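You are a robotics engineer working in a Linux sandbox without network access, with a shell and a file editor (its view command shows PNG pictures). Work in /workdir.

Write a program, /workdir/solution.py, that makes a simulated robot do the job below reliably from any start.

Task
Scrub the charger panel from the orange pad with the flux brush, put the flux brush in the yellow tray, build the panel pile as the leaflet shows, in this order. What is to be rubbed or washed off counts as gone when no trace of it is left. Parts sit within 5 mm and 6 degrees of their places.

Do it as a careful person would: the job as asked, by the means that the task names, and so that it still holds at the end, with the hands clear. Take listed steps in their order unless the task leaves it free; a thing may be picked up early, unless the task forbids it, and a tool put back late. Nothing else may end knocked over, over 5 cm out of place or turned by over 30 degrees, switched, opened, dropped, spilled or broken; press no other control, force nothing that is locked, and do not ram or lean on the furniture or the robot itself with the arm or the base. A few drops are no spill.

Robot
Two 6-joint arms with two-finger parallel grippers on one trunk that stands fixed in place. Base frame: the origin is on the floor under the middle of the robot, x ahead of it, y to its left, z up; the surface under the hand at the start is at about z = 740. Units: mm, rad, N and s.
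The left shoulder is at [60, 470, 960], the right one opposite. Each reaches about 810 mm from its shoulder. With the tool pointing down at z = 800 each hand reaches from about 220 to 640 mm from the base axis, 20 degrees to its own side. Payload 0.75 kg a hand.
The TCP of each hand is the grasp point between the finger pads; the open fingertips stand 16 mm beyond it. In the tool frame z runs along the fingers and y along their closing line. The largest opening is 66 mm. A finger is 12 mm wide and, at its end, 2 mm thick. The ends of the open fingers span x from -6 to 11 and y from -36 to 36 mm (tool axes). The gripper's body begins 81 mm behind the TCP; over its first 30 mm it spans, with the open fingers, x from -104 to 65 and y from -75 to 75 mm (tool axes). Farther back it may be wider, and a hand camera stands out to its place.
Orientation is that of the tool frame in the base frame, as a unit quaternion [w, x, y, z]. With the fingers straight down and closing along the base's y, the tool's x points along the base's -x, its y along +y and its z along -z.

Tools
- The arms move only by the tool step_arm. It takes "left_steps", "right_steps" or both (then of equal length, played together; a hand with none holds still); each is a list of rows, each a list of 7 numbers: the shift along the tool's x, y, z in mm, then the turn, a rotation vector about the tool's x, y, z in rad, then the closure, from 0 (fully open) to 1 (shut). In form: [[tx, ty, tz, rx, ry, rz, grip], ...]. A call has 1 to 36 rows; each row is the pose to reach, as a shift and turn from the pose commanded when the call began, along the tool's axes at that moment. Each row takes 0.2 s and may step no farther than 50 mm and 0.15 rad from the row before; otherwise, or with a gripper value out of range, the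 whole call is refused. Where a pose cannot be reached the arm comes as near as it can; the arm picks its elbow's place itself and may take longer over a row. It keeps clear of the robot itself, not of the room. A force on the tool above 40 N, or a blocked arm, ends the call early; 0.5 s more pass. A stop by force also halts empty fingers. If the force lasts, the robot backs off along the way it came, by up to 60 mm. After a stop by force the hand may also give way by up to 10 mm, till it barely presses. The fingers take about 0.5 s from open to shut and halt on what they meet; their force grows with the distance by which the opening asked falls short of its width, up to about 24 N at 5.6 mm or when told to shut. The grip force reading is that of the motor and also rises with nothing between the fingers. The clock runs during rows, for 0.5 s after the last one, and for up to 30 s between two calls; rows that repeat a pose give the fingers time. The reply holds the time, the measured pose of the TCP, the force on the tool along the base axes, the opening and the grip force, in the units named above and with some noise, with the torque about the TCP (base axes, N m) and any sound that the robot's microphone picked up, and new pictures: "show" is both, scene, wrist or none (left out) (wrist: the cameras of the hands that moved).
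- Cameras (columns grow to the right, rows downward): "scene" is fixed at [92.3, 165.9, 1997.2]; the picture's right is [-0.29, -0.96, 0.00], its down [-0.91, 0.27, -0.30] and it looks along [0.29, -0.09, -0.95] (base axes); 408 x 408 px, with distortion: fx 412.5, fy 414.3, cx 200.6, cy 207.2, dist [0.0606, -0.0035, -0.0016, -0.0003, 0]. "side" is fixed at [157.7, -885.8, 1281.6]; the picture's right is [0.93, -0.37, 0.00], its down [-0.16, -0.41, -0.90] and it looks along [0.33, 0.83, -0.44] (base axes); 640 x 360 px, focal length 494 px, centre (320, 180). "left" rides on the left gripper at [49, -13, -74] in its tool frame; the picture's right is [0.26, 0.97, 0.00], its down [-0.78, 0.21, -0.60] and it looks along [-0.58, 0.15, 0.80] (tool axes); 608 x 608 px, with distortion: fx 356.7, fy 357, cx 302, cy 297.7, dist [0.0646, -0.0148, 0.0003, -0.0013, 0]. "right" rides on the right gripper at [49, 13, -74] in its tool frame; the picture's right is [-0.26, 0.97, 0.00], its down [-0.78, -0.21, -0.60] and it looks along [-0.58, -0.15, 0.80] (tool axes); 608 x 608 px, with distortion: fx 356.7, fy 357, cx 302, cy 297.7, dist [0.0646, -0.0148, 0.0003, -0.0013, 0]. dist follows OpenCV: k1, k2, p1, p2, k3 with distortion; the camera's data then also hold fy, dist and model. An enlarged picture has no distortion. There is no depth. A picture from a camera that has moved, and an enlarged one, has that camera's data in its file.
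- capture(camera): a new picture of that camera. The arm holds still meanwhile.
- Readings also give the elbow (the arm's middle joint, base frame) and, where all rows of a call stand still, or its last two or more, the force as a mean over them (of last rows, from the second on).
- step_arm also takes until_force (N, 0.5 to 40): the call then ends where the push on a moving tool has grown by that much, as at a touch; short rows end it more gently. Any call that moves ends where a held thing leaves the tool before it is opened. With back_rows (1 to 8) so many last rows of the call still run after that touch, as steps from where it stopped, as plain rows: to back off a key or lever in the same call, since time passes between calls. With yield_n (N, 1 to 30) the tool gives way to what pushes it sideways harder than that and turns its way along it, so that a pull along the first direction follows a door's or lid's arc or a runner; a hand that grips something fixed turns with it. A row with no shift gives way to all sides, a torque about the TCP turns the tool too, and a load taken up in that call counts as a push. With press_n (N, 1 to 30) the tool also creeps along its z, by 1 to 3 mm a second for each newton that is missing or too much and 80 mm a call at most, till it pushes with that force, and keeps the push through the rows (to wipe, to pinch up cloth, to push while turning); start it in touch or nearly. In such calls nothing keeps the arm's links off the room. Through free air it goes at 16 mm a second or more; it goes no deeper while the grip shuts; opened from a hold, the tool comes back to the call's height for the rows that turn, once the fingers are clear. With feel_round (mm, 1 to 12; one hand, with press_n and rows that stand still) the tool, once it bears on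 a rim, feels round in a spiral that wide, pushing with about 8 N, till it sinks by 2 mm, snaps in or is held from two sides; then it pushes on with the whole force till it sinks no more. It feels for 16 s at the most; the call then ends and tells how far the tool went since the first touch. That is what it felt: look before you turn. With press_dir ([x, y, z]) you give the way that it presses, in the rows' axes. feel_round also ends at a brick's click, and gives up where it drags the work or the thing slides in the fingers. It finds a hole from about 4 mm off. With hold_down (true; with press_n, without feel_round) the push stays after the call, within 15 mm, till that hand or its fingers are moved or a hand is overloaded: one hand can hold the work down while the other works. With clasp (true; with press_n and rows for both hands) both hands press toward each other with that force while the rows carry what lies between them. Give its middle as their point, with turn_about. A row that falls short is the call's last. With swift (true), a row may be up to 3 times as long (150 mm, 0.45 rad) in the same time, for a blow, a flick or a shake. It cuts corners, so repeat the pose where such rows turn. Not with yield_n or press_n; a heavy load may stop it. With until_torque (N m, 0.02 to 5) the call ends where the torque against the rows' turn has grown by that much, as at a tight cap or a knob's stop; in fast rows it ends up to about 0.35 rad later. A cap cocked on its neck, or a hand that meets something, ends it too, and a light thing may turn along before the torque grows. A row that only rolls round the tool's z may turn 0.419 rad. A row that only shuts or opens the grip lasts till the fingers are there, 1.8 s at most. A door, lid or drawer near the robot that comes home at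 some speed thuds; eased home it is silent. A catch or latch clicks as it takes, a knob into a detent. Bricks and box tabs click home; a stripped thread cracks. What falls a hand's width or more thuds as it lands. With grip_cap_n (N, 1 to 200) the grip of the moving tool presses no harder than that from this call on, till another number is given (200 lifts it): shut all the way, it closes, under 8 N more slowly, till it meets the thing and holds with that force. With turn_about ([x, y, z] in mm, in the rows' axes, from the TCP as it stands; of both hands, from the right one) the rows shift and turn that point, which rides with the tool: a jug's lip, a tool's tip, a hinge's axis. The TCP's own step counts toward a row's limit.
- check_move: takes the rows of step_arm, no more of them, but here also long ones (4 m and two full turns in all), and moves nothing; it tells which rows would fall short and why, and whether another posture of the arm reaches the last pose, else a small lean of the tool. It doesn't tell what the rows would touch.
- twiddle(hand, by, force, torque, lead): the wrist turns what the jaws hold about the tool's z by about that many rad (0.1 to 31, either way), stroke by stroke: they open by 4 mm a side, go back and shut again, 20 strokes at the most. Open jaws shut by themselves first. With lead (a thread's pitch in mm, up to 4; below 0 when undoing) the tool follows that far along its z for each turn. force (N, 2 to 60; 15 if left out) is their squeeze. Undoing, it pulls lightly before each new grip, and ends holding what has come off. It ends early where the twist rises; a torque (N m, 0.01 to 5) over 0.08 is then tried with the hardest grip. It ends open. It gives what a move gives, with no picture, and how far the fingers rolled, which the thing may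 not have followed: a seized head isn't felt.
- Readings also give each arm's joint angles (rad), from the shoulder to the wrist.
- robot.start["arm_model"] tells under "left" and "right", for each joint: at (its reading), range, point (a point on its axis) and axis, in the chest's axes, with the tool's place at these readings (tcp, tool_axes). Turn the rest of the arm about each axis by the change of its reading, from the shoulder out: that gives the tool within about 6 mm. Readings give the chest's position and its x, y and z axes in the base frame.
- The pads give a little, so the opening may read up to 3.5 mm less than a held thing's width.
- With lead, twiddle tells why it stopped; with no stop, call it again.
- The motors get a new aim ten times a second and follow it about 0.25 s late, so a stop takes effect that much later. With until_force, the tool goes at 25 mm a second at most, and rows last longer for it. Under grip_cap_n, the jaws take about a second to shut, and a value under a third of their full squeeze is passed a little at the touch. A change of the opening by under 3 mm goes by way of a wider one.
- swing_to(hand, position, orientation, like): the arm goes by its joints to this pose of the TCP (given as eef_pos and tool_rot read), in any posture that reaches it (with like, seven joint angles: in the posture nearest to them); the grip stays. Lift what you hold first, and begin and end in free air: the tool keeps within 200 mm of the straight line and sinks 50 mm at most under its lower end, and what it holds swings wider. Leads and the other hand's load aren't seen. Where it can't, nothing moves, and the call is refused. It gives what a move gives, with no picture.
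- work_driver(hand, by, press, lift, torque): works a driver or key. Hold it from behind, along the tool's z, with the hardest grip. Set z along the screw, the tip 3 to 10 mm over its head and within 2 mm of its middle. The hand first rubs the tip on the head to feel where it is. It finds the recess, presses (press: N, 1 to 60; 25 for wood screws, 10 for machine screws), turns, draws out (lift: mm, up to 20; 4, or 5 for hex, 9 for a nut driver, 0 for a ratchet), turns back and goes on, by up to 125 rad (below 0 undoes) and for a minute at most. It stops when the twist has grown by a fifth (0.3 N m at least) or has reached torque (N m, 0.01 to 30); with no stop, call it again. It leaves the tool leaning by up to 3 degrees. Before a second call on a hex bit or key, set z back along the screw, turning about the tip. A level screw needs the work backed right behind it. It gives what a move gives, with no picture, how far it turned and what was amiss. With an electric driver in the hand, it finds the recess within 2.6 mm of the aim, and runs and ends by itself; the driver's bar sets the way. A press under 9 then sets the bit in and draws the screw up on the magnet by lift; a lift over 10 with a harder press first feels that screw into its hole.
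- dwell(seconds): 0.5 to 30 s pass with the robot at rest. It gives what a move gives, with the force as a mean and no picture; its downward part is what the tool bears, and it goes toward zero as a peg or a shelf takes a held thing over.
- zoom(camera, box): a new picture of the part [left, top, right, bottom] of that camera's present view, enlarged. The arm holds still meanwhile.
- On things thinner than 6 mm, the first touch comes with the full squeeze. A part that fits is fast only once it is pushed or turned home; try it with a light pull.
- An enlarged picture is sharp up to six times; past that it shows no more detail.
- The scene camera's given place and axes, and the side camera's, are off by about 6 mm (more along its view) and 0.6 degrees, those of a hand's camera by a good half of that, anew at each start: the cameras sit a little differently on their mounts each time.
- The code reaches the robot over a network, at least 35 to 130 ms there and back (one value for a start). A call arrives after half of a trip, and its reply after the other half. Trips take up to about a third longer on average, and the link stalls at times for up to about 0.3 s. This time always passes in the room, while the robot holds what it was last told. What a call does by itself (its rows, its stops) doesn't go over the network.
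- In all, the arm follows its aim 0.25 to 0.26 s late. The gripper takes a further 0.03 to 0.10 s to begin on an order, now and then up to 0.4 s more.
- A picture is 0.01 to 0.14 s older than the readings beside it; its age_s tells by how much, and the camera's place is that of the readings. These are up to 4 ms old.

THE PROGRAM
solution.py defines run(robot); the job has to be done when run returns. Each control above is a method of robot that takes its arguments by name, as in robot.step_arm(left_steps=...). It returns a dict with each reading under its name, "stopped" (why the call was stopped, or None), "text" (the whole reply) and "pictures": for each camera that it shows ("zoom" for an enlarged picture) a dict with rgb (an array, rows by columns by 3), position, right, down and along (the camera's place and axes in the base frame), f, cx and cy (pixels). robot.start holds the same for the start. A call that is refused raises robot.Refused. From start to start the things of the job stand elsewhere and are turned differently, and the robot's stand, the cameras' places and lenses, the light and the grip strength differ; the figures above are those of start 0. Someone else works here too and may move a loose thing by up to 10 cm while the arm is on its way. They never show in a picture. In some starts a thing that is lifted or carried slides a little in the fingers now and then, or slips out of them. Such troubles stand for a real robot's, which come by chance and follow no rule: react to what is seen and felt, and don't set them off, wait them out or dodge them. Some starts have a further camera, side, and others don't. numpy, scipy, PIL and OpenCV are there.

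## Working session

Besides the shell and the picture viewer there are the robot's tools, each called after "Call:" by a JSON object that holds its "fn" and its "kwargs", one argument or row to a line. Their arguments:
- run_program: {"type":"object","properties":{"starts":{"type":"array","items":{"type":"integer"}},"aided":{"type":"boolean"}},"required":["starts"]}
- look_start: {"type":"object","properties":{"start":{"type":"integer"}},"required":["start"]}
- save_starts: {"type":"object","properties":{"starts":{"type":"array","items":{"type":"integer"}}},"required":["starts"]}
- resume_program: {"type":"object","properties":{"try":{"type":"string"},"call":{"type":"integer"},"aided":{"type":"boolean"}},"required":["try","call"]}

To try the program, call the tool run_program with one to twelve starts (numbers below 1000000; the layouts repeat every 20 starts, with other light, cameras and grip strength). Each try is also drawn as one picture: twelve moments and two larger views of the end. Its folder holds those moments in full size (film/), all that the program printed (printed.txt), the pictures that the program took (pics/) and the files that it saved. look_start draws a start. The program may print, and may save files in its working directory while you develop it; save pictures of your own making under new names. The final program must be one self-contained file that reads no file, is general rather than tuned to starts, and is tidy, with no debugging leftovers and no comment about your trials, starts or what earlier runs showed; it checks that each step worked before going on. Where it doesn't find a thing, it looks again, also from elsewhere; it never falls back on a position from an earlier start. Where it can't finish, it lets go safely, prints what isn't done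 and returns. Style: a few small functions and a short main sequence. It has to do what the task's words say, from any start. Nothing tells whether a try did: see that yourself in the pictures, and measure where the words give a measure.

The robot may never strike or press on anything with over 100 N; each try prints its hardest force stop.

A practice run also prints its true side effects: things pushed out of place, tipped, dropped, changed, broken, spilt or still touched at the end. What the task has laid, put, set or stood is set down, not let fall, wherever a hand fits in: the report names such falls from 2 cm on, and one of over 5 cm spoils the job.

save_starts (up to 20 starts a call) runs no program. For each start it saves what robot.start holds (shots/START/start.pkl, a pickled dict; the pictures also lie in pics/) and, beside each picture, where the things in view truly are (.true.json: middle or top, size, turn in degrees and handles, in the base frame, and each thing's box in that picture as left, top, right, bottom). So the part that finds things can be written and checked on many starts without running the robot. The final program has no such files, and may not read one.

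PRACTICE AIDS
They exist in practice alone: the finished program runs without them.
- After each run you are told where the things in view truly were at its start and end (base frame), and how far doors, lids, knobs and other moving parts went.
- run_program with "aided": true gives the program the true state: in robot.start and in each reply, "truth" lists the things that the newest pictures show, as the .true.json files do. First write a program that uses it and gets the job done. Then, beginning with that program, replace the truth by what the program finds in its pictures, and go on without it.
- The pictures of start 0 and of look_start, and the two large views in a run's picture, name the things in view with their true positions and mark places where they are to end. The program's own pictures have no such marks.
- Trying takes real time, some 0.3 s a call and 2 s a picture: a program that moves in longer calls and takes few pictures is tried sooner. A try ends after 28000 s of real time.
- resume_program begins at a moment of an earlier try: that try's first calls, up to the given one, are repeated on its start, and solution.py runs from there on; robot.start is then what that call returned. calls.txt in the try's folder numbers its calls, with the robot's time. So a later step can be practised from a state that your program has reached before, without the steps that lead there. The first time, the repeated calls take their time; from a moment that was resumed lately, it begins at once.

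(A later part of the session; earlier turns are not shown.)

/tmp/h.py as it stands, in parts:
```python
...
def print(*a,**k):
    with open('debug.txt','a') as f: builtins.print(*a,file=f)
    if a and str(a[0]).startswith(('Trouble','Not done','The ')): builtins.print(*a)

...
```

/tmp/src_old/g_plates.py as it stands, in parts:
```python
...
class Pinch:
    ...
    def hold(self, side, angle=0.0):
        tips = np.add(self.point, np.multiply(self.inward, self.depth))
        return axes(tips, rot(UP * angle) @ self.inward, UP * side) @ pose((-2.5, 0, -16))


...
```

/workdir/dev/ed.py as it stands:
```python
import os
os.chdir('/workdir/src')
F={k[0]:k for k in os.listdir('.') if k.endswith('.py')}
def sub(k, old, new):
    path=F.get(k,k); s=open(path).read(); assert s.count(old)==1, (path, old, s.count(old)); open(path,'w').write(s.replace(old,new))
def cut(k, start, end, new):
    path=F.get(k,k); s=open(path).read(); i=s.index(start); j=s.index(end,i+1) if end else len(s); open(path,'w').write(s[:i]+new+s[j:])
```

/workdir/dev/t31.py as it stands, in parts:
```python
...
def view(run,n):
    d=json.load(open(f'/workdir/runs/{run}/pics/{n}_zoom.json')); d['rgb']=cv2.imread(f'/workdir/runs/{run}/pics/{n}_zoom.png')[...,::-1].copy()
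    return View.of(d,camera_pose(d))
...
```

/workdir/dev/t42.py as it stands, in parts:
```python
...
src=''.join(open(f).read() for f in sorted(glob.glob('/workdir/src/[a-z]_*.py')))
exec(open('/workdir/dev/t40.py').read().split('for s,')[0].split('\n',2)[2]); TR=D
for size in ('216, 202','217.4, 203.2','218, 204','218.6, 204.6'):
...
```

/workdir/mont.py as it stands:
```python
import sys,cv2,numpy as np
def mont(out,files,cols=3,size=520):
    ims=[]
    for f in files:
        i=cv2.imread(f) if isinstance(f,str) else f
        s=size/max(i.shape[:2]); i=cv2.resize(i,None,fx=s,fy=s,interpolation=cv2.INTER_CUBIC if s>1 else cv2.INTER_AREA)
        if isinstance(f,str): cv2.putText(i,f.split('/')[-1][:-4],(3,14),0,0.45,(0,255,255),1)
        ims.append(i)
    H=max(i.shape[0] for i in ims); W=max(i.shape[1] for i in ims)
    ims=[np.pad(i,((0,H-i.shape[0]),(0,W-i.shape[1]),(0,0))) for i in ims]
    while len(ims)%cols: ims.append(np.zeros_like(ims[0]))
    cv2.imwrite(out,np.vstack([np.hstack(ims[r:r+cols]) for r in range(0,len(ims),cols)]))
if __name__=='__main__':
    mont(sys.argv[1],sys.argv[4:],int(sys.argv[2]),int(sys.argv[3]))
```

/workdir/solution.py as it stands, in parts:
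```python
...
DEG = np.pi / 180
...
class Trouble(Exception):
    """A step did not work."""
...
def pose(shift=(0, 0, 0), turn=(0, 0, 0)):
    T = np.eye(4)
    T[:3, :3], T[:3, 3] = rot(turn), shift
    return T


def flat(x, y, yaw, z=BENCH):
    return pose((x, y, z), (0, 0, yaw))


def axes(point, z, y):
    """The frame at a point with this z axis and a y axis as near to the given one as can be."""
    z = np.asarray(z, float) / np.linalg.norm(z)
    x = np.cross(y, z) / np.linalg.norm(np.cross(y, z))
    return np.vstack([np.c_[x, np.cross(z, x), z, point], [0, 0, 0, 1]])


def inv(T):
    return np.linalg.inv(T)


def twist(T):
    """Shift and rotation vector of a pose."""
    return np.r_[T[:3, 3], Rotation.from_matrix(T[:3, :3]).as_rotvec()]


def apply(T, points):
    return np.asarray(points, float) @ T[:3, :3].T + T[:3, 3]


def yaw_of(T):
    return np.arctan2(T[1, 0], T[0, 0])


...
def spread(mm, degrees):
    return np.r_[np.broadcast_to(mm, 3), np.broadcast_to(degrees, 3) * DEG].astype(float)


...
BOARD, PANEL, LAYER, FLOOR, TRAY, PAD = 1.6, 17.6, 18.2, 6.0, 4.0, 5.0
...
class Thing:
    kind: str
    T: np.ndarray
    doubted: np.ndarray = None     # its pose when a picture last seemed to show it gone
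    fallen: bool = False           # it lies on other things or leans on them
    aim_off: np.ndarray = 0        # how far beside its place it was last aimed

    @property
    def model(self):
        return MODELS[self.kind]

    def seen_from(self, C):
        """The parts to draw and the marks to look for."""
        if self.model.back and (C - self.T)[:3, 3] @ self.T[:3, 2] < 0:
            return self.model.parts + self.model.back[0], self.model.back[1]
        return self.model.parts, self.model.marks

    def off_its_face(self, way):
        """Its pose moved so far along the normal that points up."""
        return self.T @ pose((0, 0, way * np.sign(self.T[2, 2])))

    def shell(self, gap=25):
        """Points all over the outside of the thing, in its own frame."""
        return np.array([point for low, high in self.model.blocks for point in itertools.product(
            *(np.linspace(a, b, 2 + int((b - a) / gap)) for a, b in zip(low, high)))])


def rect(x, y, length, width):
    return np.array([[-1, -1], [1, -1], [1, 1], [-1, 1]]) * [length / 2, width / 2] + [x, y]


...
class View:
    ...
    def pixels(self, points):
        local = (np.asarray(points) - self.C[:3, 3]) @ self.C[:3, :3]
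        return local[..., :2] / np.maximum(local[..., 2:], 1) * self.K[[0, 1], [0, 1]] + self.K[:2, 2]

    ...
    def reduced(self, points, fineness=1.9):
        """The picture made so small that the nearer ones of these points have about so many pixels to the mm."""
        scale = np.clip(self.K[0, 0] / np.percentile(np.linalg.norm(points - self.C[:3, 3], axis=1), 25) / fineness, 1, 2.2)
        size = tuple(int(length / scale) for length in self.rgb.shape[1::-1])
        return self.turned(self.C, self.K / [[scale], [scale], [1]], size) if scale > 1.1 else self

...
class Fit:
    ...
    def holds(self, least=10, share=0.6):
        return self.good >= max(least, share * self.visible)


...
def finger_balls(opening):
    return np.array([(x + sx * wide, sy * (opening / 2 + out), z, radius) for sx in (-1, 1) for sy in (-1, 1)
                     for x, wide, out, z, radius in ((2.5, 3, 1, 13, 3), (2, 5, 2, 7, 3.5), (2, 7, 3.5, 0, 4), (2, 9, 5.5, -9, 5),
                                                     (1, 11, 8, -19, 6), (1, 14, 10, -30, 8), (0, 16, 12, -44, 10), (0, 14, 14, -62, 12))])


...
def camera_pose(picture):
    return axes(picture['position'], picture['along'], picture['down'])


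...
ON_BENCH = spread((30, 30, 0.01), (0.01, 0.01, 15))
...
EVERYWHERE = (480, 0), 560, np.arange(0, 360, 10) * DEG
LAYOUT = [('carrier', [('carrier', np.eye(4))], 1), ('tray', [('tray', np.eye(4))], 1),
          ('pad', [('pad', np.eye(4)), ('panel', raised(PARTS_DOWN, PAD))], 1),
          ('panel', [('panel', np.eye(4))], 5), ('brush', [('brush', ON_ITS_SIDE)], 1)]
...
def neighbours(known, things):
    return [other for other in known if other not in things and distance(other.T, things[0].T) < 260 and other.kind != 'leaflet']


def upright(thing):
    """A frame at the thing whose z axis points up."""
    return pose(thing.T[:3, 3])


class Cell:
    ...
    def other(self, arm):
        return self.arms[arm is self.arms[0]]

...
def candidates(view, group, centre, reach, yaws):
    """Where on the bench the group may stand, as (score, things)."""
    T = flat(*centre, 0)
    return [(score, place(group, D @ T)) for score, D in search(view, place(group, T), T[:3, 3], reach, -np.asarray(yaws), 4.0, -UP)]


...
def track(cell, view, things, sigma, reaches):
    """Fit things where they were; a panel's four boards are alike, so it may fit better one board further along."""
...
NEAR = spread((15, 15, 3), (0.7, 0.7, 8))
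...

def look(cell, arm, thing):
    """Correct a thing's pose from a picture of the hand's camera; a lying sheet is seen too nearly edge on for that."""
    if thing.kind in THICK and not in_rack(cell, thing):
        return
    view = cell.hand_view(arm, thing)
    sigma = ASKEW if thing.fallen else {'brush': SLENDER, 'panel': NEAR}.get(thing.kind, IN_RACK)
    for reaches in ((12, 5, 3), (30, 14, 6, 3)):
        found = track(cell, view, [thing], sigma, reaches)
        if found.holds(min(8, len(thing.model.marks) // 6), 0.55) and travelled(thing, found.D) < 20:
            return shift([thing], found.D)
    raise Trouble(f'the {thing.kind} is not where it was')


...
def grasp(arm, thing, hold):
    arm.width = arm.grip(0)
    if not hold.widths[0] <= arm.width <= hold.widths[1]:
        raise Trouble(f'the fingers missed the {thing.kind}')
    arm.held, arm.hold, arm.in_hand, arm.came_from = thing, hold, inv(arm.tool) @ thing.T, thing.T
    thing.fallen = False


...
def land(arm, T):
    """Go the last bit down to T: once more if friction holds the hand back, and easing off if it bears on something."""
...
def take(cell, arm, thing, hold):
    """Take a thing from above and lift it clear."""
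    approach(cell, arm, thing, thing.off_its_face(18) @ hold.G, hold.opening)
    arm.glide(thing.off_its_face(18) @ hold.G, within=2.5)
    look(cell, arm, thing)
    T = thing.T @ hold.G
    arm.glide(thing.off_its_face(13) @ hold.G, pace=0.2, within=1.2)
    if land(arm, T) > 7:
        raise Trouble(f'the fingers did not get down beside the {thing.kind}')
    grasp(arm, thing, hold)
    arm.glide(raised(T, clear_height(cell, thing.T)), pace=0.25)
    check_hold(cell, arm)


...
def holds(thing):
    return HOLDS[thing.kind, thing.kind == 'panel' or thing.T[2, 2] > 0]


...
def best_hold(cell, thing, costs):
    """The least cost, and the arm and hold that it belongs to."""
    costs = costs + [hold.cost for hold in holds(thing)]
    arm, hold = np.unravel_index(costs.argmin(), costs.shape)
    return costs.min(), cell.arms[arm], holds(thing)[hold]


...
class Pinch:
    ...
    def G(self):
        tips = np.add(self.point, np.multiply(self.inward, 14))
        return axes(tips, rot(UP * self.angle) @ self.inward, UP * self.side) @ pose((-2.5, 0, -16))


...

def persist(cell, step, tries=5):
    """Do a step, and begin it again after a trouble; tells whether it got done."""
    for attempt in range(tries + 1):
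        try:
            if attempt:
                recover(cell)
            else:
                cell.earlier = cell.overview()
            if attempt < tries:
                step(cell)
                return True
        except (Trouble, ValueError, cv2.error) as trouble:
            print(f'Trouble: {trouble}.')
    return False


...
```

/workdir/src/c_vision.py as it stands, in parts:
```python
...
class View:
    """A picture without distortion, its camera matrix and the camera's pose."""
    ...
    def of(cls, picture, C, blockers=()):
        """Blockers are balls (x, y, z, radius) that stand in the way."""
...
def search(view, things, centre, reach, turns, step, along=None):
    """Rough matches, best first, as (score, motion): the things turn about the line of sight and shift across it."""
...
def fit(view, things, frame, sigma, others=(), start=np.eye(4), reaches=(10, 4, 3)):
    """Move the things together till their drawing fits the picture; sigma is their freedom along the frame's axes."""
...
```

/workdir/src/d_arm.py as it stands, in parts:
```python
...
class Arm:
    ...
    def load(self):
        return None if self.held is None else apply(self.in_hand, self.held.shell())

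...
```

```bash
cd /workdir; f() { ls runs/058_start$1/pics/*_$2.png | tail -$3 | head -$4; }; python mont.py /tmp/m.png 4 400 $(f 111 left 4 4) $(f 113 left 8 8) $(f 115 left 4 4); for s in 111 113 115; do ls runs/058_start$s/pics/ | grep -v "zoom\|json" | tail -12 | tr '\n' ' '; echo; done; python - <<'EOF'
import json,glob
for s,n in ((111,4),(113,8),(115,6)):
    for f in sorted(glob.glob(f'/workdir/runs/058_start{s}/pics/*_left.json')+glob.glob(f'/workdir/runs/058_start{s}/pics/*_right.json'))[-n:]:
        d=json.load(open(f)); print(s,f[-16:],d['position'],d['along'])
EOF
sed -n 1,94p src/d_arm.py
```

```text
700_right.png 703_right.png 714_right.png 717_right.png 739_right.png 742_right.png 772_right.png 775_right.png 791_right.png 793_right.png 809_right.png 812_right.png 
370_left.png 387_left.png 414_left.png 418_left.png 426_left.png 429_left.png 449_right.png 452_right.png 479_left.png 494_left.png 510_left.png 514_left.png 
070_right.png 081_right.png 086_right.png 180_right.png 182_right.png 204_left.png 208_left.png 225_left.png 242_left.png 259_left.png 276_left.png 278_left.png 
111 s/791_right.json [372.3, -131.5, 928.4] [-0.2008, 0.2149, -0.9557]
111 s/793_right.json [403.1, -140.2, 860.5] [-0.2026, 0.2186, -0.9545]
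111 s/809_right.json [372.4, -135.3, 929.2] [-0.203, 0.2145, -0.9554]
111 s/812_right.json [403.8, -141.6, 861.4] [-0.2023, 0.2155, -0.9554]
113 cs/426_left.json [196.3, 317.5, 847.0] [0.862, 0.1279, -0.4905]
113 cs/429_left.json [437.8, 38.4, 900.9] [0.8718, 0.1383, -0.4699]
113 s/449_right.json [376.2, -250.9, 873.0] [-0.6037, 0.7151, -0.3523]
113 s/452_right.json [373.2, -189.7, 827.5] [-0.6118, 0.7116, -0.3454]
113 cs/479_left.json [397.6, 86.7, 937.1] [-0.0642, -0.6845, -0.7262]
113 cs/494_left.json [392.2, 87.8, 937.2] [-0.0632, -0.6886, -0.7224]
113 cs/510_left.json [329.4, 215.0, 871.5] [0.1021, -0.8796, -0.4645]
113 cs/514_left.json [289.6, 166.4, 828.7] [0.0886, -0.8842, -0.4587]
115 cs/208_left.json [212.5, 395.5, 854.6] [0.5821, 0.2041, -0.7871]
115 cs/225_left.json [215.2, 392.5, 927.6] [0.5786, 0.2081, -0.7886]
115 cs/242_left.json [220.1, 391.9, 929.1] [0.5767, 0.206, -0.7905]
115 cs/259_left.json [215.3, 391.0, 927.8] [0.5805, 0.2039, -0.7883]
115 cs/276_left.json [217.6, 392.5, 928.8] [0.5791, 0.2054, -0.789]
115 cs/278_left.json [214.1, 395.0, 855.4] [0.5842, 0.201, -0.7863]

# ---------------------------------------------------------------- the arms

SIDE = {'left': 1.0, 'right': -1.0}
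UPPER_ARM, CRANK, FOREARM, HAND = 305.85, 0.19595, 300.0, 199.7
LOW = np.array([-2.0, -1.5, 0.50, -2.9, 0.22, -2.9])
HIGH = np.array([2.2, 1.19, 2.8, 2.9, 2.08, 2.9])
SLACK = np.array([0.1, 0.025, 0.15, 0.1, 0.1, 0.1])
PARKED = np.array([1.85, -0.8, 2.25, 0.0, 1.6, 0.6])
LOOKOUT = np.array([0.75, -0.4, 1.75, 0.0, 1.65, 0.25])
FRICTION = np.array([2.0, 13.0, 6.0, 3.5, 4.0, 3.0]) / 1000
LEVER = np.array([550.0, 550.0, 400.0, 200.0, 200.0, 100.0])
WIDE = 66.0


def turns(axis, angles):
    """A stack of rotations about the y (1) or z (2) axis."""
    R = np.tile(np.eye(3), (len(angles), 1, 1))
    i, j = (axis + 1) % 3, (axis + 2) % 3
    R[:, i, i] = R[:, j, j] = np.cos(angles)
    R[:, j, i], R[:, i, j] = np.sin(angles), -np.sin(angles)
    return R


def links(hand, q):
    """Shoulder, elbows, wrists and tool poses for a stack of joint vectors."""
    q = np.atleast_2d(q) * [-SIDE[hand], 1, 1, -SIDE[hand], 1, -SIDE[hand]]
    shoulder, waist = np.array([60, 470 * SIDE[hand], 960]), turns(2, q[:, 0])
    elbow = shoulder + UPPER_ARM * (waist @ turns(1, q[:, 1] + CRANK))[:, :, 2]
    forearm = waist @ turns(1, q[:, 1] + q[:, 2])
    wrist, T = elbow + FOREARM * forearm[:, :, 2], np.tile(np.eye(4), (len(q), 1, 1))
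    T[:, :3, :3] = forearm @ turns(2, q[:, 3]) @ turns(1, q[:, 4]) @ turns(2, q[:, 5])
    T[:, :3, 3] = wrist + HAND * T[:, :3, 2]
    return shoulder, elbow, wrist, T


def forward(hand, q):
    return links(hand, q)[3][0]


def inverse(hand, T, slack=0.0):
    """The joints that put the tool at T, or None."""
    way = T[:3, 3] - HAND * T[:3, 2] - [60, 470 * SIDE[hand], 960]
    length, heading, sign = np.linalg.norm(way), np.arctan2(way[1], way[0]), -SIDE[hand]
    bend = np.arccos(np.clip((length ** 2 - UPPER_ARM ** 2 - FOREARM ** 2) / (2 * UPPER_ARM * FOREARM), -1, 1))
    lift = np.arccos(way[2] / length) - np.arctan2(FOREARM * np.sin(bend), UPPER_ARM + FOREARM * np.cos(bend))
    M = (rot((0, 0, heading)) @ rot((0, lift + bend, 0))).T @ T[:3, :3]
    q = np.array([sign * heading, lift - CRANK, bend + CRANK, sign * np.arctan2(M[1, 2], M[0, 2]),
                  np.arccos(np.clip(M[2, 2], -1, 1)), sign * np.arctan2(M[2, 1], -M[2, 0])])
    return q if np.all(q > LOW - slack) and np.all(q < HIGH + slack) else None


def outreach(q):
    """How far the wrist is out from the shoulder's axis."""
    return UPPER_ARM * np.sin(q[1] + CRANK) + FOREARM * np.sin(q[1] + q[2])


def sag(q):
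    """How far each joint hangs behind its command under the arm's weight."""
    return np.array([0, 3.2e-5 * outreach(q), 0.0075, 0, 0, 0])


def finger_balls(opening):
    return np.array([(x + sx * wide, sy * (opening / 2 + out), z, radius) for sx in (-1, 1) for sy in (-1, 1)
                     for x, wide, out, z, radius in ((2.5, 3, 1, 13, 3), (2, 5, 2, 7, 3.5), (2, 7, 3.5, 0, 4), (2, 9, 5.5, -9, 5),
                                                     (1, 11, 8, -19, 6), (1, 14, 10, -30, 8), (0, 16, 12, -44, 10), (0, 14, 14, -62, 12))])


def body_balls(hand):
    rail = [(x, y, z, 8) for x in (-14, 14) for y in np.linspace(-69, 69, 9) for z in (-87, -101)]
    lens = [(55, -14.5 * SIDE[hand], -86, 12), (35, -12 * SIDE[hand], -92, 8), (26, 25, -104, 7), (26, -25, -104, 7)]
    return np.array(rail + lens + [(-98, 0, -122, 25), (-72, 0, -130, 24), (-45, 0, -130, 18), (-10, 0, -123, 32), (0, 0, -160, 36)])


def gaps(balls, blocks):
    """For each set of balls, the least gap to any of the blocks (inverse poses, half sizes)."""
    back, half = blocks
    local = np.abs(np.einsum('bij,npj->npbi', back[:, :3, :3], balls[..., :3], optimize=True) + back[:, :3, 3]) - half
    outside = np.linalg.norm(np.maximum(local, 0), axis=-1) + np.minimum(local.max(-1), 0)
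    return (outside.min(-1) - balls[..., 3]).min(-1)


def between(A, B, mm=8.0, rad=0.04):
    """Poses on the straight way from A to B, without A."""
    turn = twist(inv(A) @ B)[3:]
    count = int(max(distance(A, B) / mm, np.linalg.norm(turn) / rad)) + 1
    return [pose((B[:3, 3] - A[:3, 3]) * k) @ A @ pose(turn=turn * k) for k in np.arange(1, count + 1) / count]


def joint_line(a, b, mm=25.0):
    return np.linspace(a, b, 2 + int(np.abs(b - a) @ LEVER / mm))


class Arm:
```

View /tmp/m.png

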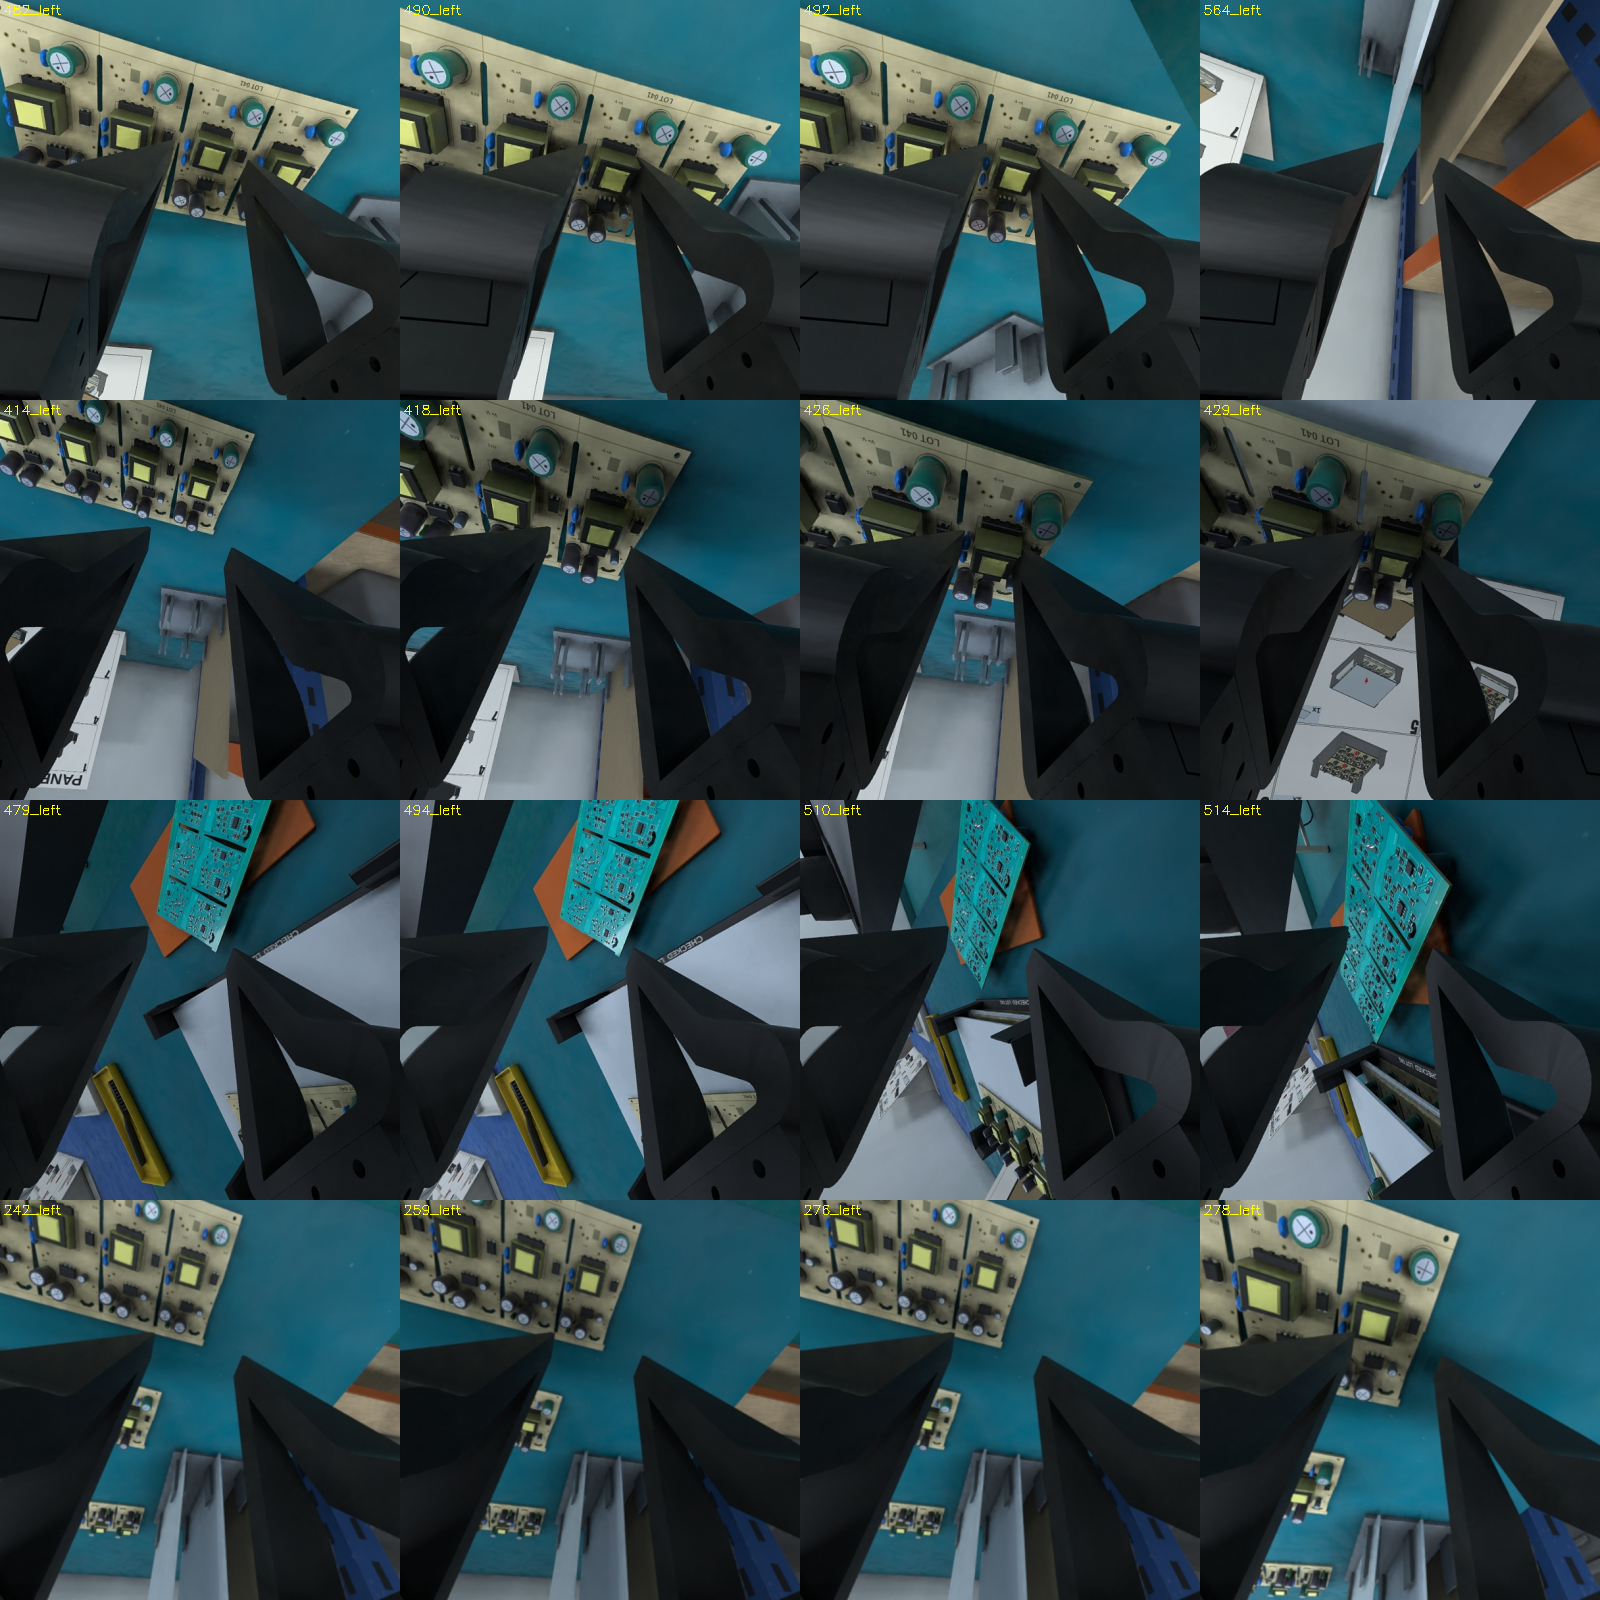

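```bash
cd /workdir; f() { ls runs/058_start$1/pics/*_$2.png | tail -$3 | head -$4; }; python mont.py /tmp/m.png 4 400 $(f 111 right 4 4) runs/058_start113/pics/449_right.png runs/058_start113/pics/452_right.png $(ls runs/058_start115/pics/*_left.png | head -6) 
cat > /tmp/t58.py <<'EOF'
import sys, json, glob, time
sys.path.insert(0,'/workdir')
import solution as S
from solution import *
np.set_printoptions(precision=1, suppress=True, linewidth=170)
def pic(f):
    d=json.load(open(f)); d['rgb']=cv2.imread(f[:-4]+'png')[...,::-1].copy(); return d
def go(s,hand,panels,files):
    for f in files:
        d=pic(f); view=View.of(d,camera_pose(d)); centre=view.C[:3,3]+view.C[:3,2]*200
        near=[p for p in panels if np.linalg.norm(p.T[:3,3]-centre)<230]
        if not near: continue
        gs=[np.eye(4)]+[D for _,D in search(view,near,centre,60,np.array([-4,0,4])*DEG,2.5)[:3]]
        fs=[fit(view,panels,view.C,spread(15,5),start=D,reaches=(12,6,3)) for D in gs]
        b=max(fs,key=lambda x:x.good); e=twist(inv(view.C)@inv(b.D)@view.C)
        print(s,f[-14:],[(x.good,x.visible) for x in fs],e[:3],e[3:]/DEG,flush=True)
if sys.argv[1]=='115':
    P=[Thing('panel',flat(x,y,a*DEG)) for x,y,a in ((398,-136,-80),(563,-123,85),(263,344,-90),(401,317,-94),(626,332,90))]
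    fs=sorted(glob.glob('/workdir/runs/058_start115/pics/*_left.json')); go(115,'left',P,fs[1:6]+fs[-7:-4]+fs[-1:])
else:
    P=[Thing('panel',flat(x,y,a*DEG)) for x,y,a in ((511,-290,-104),(638,-312,94),(382,155,-83),(503,163,-93),(622,163,-100))]
    fs=sorted(glob.glob('/workdir/runs/058_start111/pics/*_right.json')); go(111,'right',P,fs[1:6])
    go(111,'right',[Thing('panel',flat(401,-86,-96*DEG,PAD))],fs[-2:])
EOF
(timeout 60 python /tmp/t58.py 115 > /tmp/a.txt 2>&1 & timeout 60 python /tmp/t58.py 111 > /tmp/b.txt 2>&1; wait); cat /tmp/a.txt /tmp/b.txt; grep -n "def holds" -A3 src/c_vision.py
```

```text
115 /025_left.json [(152, 164), (154, 163), (108, 149), (154, 163)] [ 4.7 -0.6 11. ] [ 0.1 -2.9  2. ]
115 /029_left.json [(150, 157), (150, 157), (150, 157), (74, 158)] [3.6 1.9 8.8] [ 0.2 -0.8  2.7]
115 /032_left.json [(153, 158), (153, 158), (153, 158), (111, 159)] [ 7.3  4.  10.8] [-0.3 -1.6  2.4]
115 /038_left.json [(144, 198), (144, 198), (144, 198)] [ 2.1  3.5 10.1] [-0.  -2.5  2.1]
115 /041_left.json [(108, 113), (108, 113), (108, 113)] [4.6 3.5 8.6] [ 1.2 -2.8  2. ]
115 /204_left.json [(125, 201), (125, 201), (66, 231), (125, 201)] [ 5.3 -0.2 10.1] [-0.1 -2.7  1.8]
115 /208_left.json [(64, 135)] [ 4.6 -0.7  8.9] [-0.  -2.5  1.8]
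115 /225_left.json [(114, 198), (114, 198), (57, 231), (31, 231)] [ 4.9 -0.5  9.8] [-0.1 -2.8  1.7]
115 /278_left.json [(67, 143)] [ 4.7 -0.7  8.9] [-0.  -2.4  1.7]
111 046_right.json [(112, 123), (120, 125)] [-0.6 -3.1 -2.1] [-3.3  2.1 -5.1]
111 052_right.json [(22, 219), (137, 205), (134, 204), (62, 216)] [-27.    5.7  -7.7] [ 1.9  2.1 -7.2]
111 056_right.json [(20, 262), (195, 296), (24, 270), (22, 256)] [-7.5 15.1  2.2] [ 0.7  2.9 -7.5]
111 060_right.json [(54, 158), (144, 158), (46, 158), (144, 158)] [-19.2  -1.9  -2.4] [-0.5  1.8 -7.6]
111 063_right.json [(237, 237), (237, 237), (237, 237), (145, 237)] [-15.4  -7.7  -2.2] [-0.7  3.8 -6.2]
194:    def holds(self, least=10, share=0.6):
195-        return self.good >= max(least, share * self.visible)
196-
197-
```

View /tmp/m.png

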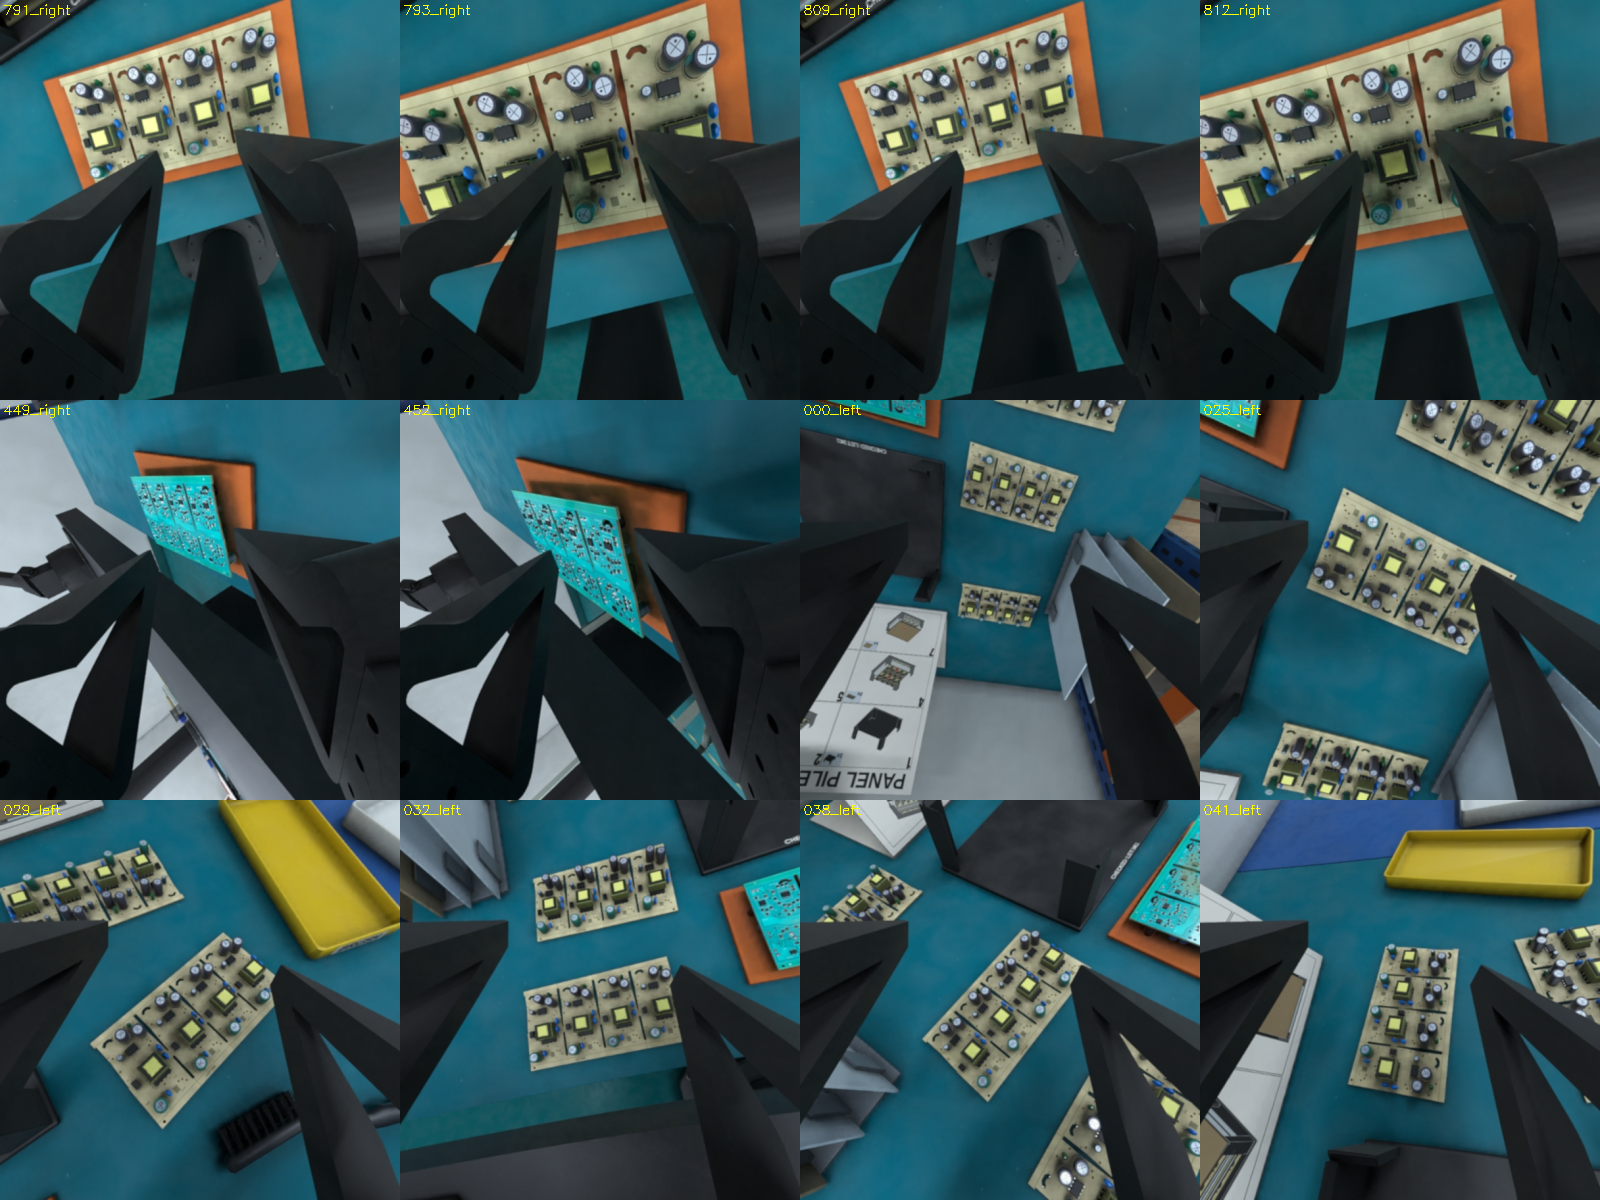

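```bash
cd /workdir; cat > /tmp/t59.py <<'EOF'
import sys, json, glob
sys.path.insert(0,'/workdir')
from solution import *
np.set_printoptions(precision=1, suppress=True, linewidth=170)
def pic(f):
    d=json.load(open(f)); d['rgb']=cv2.imread(f[:-4]+'png')[...,::-1].copy(); return d
R='/workdir/runs/058_start115/pics/'
T0=flat(263,344,-90*DEG)
H={'true':T0,'flip':T0@pose(turn=(0,0,np.pi)),'+40':T0@pose((40,0,0)),'-40':T0@pose((-40,0,0))}
for n in ('204','208','225','278'):
    d=pic(R+n+'_left.json'); C=camera_pose(d)@pose((4.8,-0.5,9.5),np.array([-0.05,-2.6,1.75])*DEG)
    tool=C@inv(axes((49,-13,-74),(-0.58,0.15,0.80),(-0.78,0.21,-0.60))); fb=finger_balls(34)+[0,0,0,1.5]
    v=View.of(d,C,np.c_[apply(tool,fb[:,:3]),fb[:,3]]).reduced(apply(T0,Thing('panel',T0).model.marks))
    print(n,'tcp in panel',apply(inv(T0),apply(tool,(2.5,0,16))),'z',T0[:3,:3].T@tool[:3,2],[(k,(f:=fit(v,[Thing('panel',T)],pose(T[:3,3]),NEAR,reaches=(12,5,3))).good,f.visible) for k,T in H.items()])
out=[]
for f in sorted(glob.glob(R+'*_zoom.json')):
    d=json.load(open(f)); v=View(np.zeros((4,4,3),np.uint8),np.array([[d['f'],0,d['cx']],[0,d['f'],d['cy']],[0,0,1.]]),camera_pose(d))
    p=v.pixels(T0[None,:3,3])[0]; im=cv2.imread(f[:-4]+'png')
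    if d['f']>1800 and np.abs(p-np.array(im.shape[1::-1])/2).max()<im.shape[0]*0.25: out.append(f)
for f in out[:2]+out[-3:]:
    d=pic(f); v=View.of(d,camera_pose(d)); print(f[-13:],v.pixels(T0[None,:3,3])[0],v.rgb.shape,[(k,(x:=fit(v,[Thing('panel',T)],pose(T[:3,3]),ON_BENCH,reaches=(16,8,4))).good,x.visible) for k,T in H.items()])
open('/tmp/fs','w').write(' '.join(f[:-4]+'png' for f in out[:2]+out[-2:]))
EOF
timeout 60 python /tmp/t59.py; python mont.py /tmp/m.png 3 420 $(cat /tmp/fs) runs/058_start115/pics/204_left.png runs/058_start115/pics/208_left.png
```

```text
204 tcp in panel [-69.2   6.4  92.2] z [ 0. -0. -1.] [('true', 54, 54), ('flip', 15, 56), ('+40', 36, 37), ('-40', 49, 69)]
208 tcp in panel [-72.2   1.4  18. ] z [-0.  0. -1.] [('true', 25, 25), ('flip', 4, 22), ('+40', 11, 11), ('-40', 24, 35)]
225 tcp in panel [-69.5   3.7  90.9] z [-0.  0. -1.] [('true', 53, 53), ('flip', 15, 53), ('+40', 35, 35), ('-40', 50, 69)]
278 tcp in panel [-71.3   3.2  18.9] z [-0.  0. -1.] [('true', 25, 25), ('flip', 6, 22), ('+40', 12, 12), ('-40', 25, 36)]
```

View /tmp/m.png

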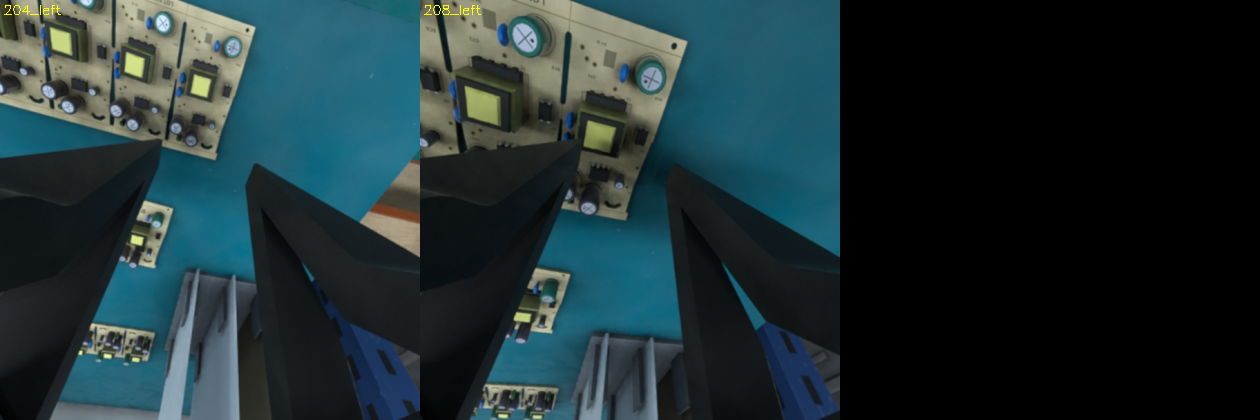

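```bash
cd /workdir; python - <<'EOF'
import sys
sys.path.insert(0,'/workdir/dev')
from ed import *
sub('b', '''    aim_off: np.ndarray = 0 ''', '''    misses: tuple = ()             # the arms and holds that have just failed to take it
    aim_off: np.ndarray = 0 ''')
sub('f', '''def look(cell, arm, thing):''', '''def check_facing(cell, view, panel, sigma, found):
    """A panel that fits far better half a turn round is taken to lie so, and its move has to be planned anew."""
    turned = replace(panel, T=panel.T @ pose(turn=(0, 0, np.pi)))
    better = fit(view, [turned], upright(turned), sigma, neighbours(cell.things, [panel]), reaches=(20, 12, 5, 3))
    if better.holds(max(15, 1.3 * found.good), 0.85):
        panel.T = better.D @ turned.T
        raise Trouble('the panel lies the other way round')


def look(cell, arm, thing):''')
sub('f', '''        found = track(cell, view, [thing], sigma, reaches)
        if found.holds(min(8''', '''        found = track(cell, view, [thing], sigma, reaches)
        if thing.kind == 'panel' and not found.holds(15, 0.8):
            check_facing(cell, view, thing, sigma, found)
        if found.holds(min(8''')
sub('f', '''    if land(arm, T) > 7:
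        raise Trouble(f'the fingers did not get down beside the {thing.kind}')
    grasp(arm, thing, hold)
''', '''    thing.misses += ((arm, hold),)
    if land(arm, T) > 7:
        raise Trouble(f'the fingers did not get down beside the {thing.kind}')
    grasp(arm, thing, hold)
    thing.misses = ()
''')
sub('f', '''    """The least cost, and the arm and hold that it belongs to."""
    costs = costs + [hold.cost for hold in holds(thing)]
''', '''    """The least cost, and the arm and hold that it belongs to; holds that point like one that has failed cost more."""
    costs = costs + [hold.cost for hold in holds(thing)]
    for arm, failed in thing.misses:
        costs[cell.arms.index(arm)] += [10 + 25 * (hold.G[:3, 0] @ failed.G[:3, 0] > 0.95) + 25 * (hold is failed) for hold in holds(thing)]
''')
sub('j', 'def persist(cell, step, tries=5):', 'def persist(cell, step, tries=9):')
EOF
python dev/final.py
cat > /tmp/t60.py <<'EOF'
import sys, json, types
sys.path.insert(0,'/workdir')
from solution import *
def pic(f):
    d=json.load(open(f)); d['rgb']=cv2.imread(f[:-4]+'png')[...,::-1].copy(); return d
R='/workdir/runs/058_start115/pics/'
T0=flat(263,344,-90*DEG)
for n in ('204','208','225'):
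  for name,T in (('true',T0@pose((3,3,0))),('flip',T0@pose((-4,-4,0),(0,0,np.pi))),('flip2',T0@pose((-10,-14,0),(0,0,np.pi)))):
    d=pic(R+n+'_left.json'); C=camera_pose(d)@pose((4.8,-0.5,9.5),np.array([-0.05,-2.6,1.75])*DEG)
    tool=C@inv(axes((49,-13,-74),(-0.58,0.15,0.80),(-0.78,0.21,-0.60))); fb=finger_balls(34)+[0,0,0,1.5]
    p=Thing('panel',T); v=View.of(d,C,np.c_[apply(tool,fb[:,:3]),fb[:,3]]).reduced(apply(T,p.model.marks))
    cell=types.SimpleNamespace(things=[p],hand_view=lambda a,t:v)
    try: look(cell,None,p); r='ok'
    except Trouble as e: r=str(e)
    print(n,name,r,p.T[:3,3].round(),round(yaw_of(p.T)/DEG))
a,b=object(),object(); cell=types.SimpleNamespace(arms=[a,b]); p=Thing('panel',T0); c=np.zeros((2,len(holds(p))))
for _ in range(3):
    cost,arm,h=best_hold(cell,p,c+[[0],[15]]); print(cost,arm is a,h.G[:3,3].round(),h.G[:3,0].round(1)); p.misses+=((arm,h),)
EOF
python /tmp/t60.py; grep -n "Thing(" src/*.py | grep -v "class" | cut -c1-120; grep -n "best_hold(" src/h_brush.py; ls runs | cut -c1-3 | uniq -c | sort -rn | head -3; free -m | head -2
```

```text
unused def run
undefined set()
2108 lines, longest 154
204 true ok [262. 344. 741.] -90
204 flip the panel lies the other way round [262. 344. 741.] -90
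204 flip2 the panel is not where it was [249. 354. 740.] 90
208 true ok [262. 344. 740.] -90
208 flip the panel lies the other way round [262. 344. 740.] -90
208 flip2 the panel is not where it was [249. 354. 740.] 90
225 true ok [263. 344. 740.] -90
225 flip the panel lies the other way round [263. 344. 740.] -90
225 flip2 the panel is not where it was [249. 354. 740.] 90
2.0 True [-15. -10.  22.] [0. 1. 0.]
12.0 True [-15.  -6.  22.] [ 0. -1.  0.]
17.0 False [-15. -10.  22.] [0. 1. 0.]
src/e_cell.py:15:    return [Thing(kind, T @ local) for kind, local in group]
103:    cost = best_hold(cell, brush, hold_costs(cell, brush, brush.T) + target)[0]
107:    cost, arm, hold = best_hold(cell, brush, hold_costs(cell, brush, brush.T) + target)
      8 058
      8 055
      8 054
               total        used        free      shared  buff/cache   available
Mem:            3984         475        3300          13         504        3509
```

```bash
cd /workdir; python - <<'EOF'
import sys
sys.path.insert(0,'/workdir/dev')
from ed import *
sub('f', '''    better = fit(view, [turned], upright(turned), sigma, neighbours(cell.things, [panel]), reaches=(20, 12, 5, 3))
''', '''    starts = [panel.T @ pose(step) @ inv(panel.T) for step in ((0, 0, 0), *rect(0, 0, 20, 26) @ np.eye(2, 3))]
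    better = max((fit(view, [turned], upright(turned), sigma, neighbours(cell.things, [panel]), start, (16, 8, 4)) for start in starts),
                 key=lambda other: other.good)
''')
EOF
grep -n "^def rect" -A3 src/*.py; grep -n "^def fit" -A2 src/c_vision.py; python dev/final.py; python /tmp/t60.py | head -9
cat > /tmp/t61.py <<'EOF'
import sys, json, glob, resource
sys.path.insert(0,'/workdir')
from solution import *
f=sorted(glob.glob('/workdir/runs/058_start115/pics/*_zoom.json'))[1]
d=json.load(open(f)); d['rgb']=cv2.imread(f[:-4]+'png')[...,::-1].copy(); v=View.of(d,camera_pose(d))
for name,group,count in LAYOUT[:1]+LAYOUT[3:4]: candidates(v,group,*EVERYWHERE)
print('peak MB',resource.getrusage(resource.RUSAGE_SELF).ru_maxrss/1024)
EOF
python /tmp/t61.py
```

```text
src/b_models.py:46:def rect(x, y, length, width):
src/b_models.py-47-    return np.array([[-1, -1], [1, -1], [1, 1], [-1, 1]]) * [length / 2, width / 2] + [x, y]
src/b_models.py-48-
src/b_models.py-49-
198:def fit(view, things, frame, sigma, others=(), start=np.eye(4), reaches=(10, 4, 3)):
199-    """Move the things together till their drawing fits the picture; sigma is their freedom along the frame's axes."""
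200-    def motion(x):
unused def run
undefined set()
2110 lines, longest 154
204 true ok [262. 344. 741.] -90
204 flip the panel lies the other way round [262. 344. 741.] -90
204 flip2 the panel lies the other way round [262. 344. 741.] -90
208 true ok [262. 344. 740.] -90
208 flip the panel lies the other way round [262. 344. 740.] -90
208 flip2 the panel lies the other way round [262. 344. 740.] -90
225 true ok [263. 344. 740.] -90
225 flip the panel lies the other way round [263. 344. 740.] -90
225 flip2 the panel lies the other way round [263. 344. 740.] -90
peak MB 119.46875
```

```bash
cd /workdir; python -c "import solution" && cp solution.py keep/solution_059.py && rm -rf keep/src_059 && cp -r src keep/src_059
```

```text
(no output)
```

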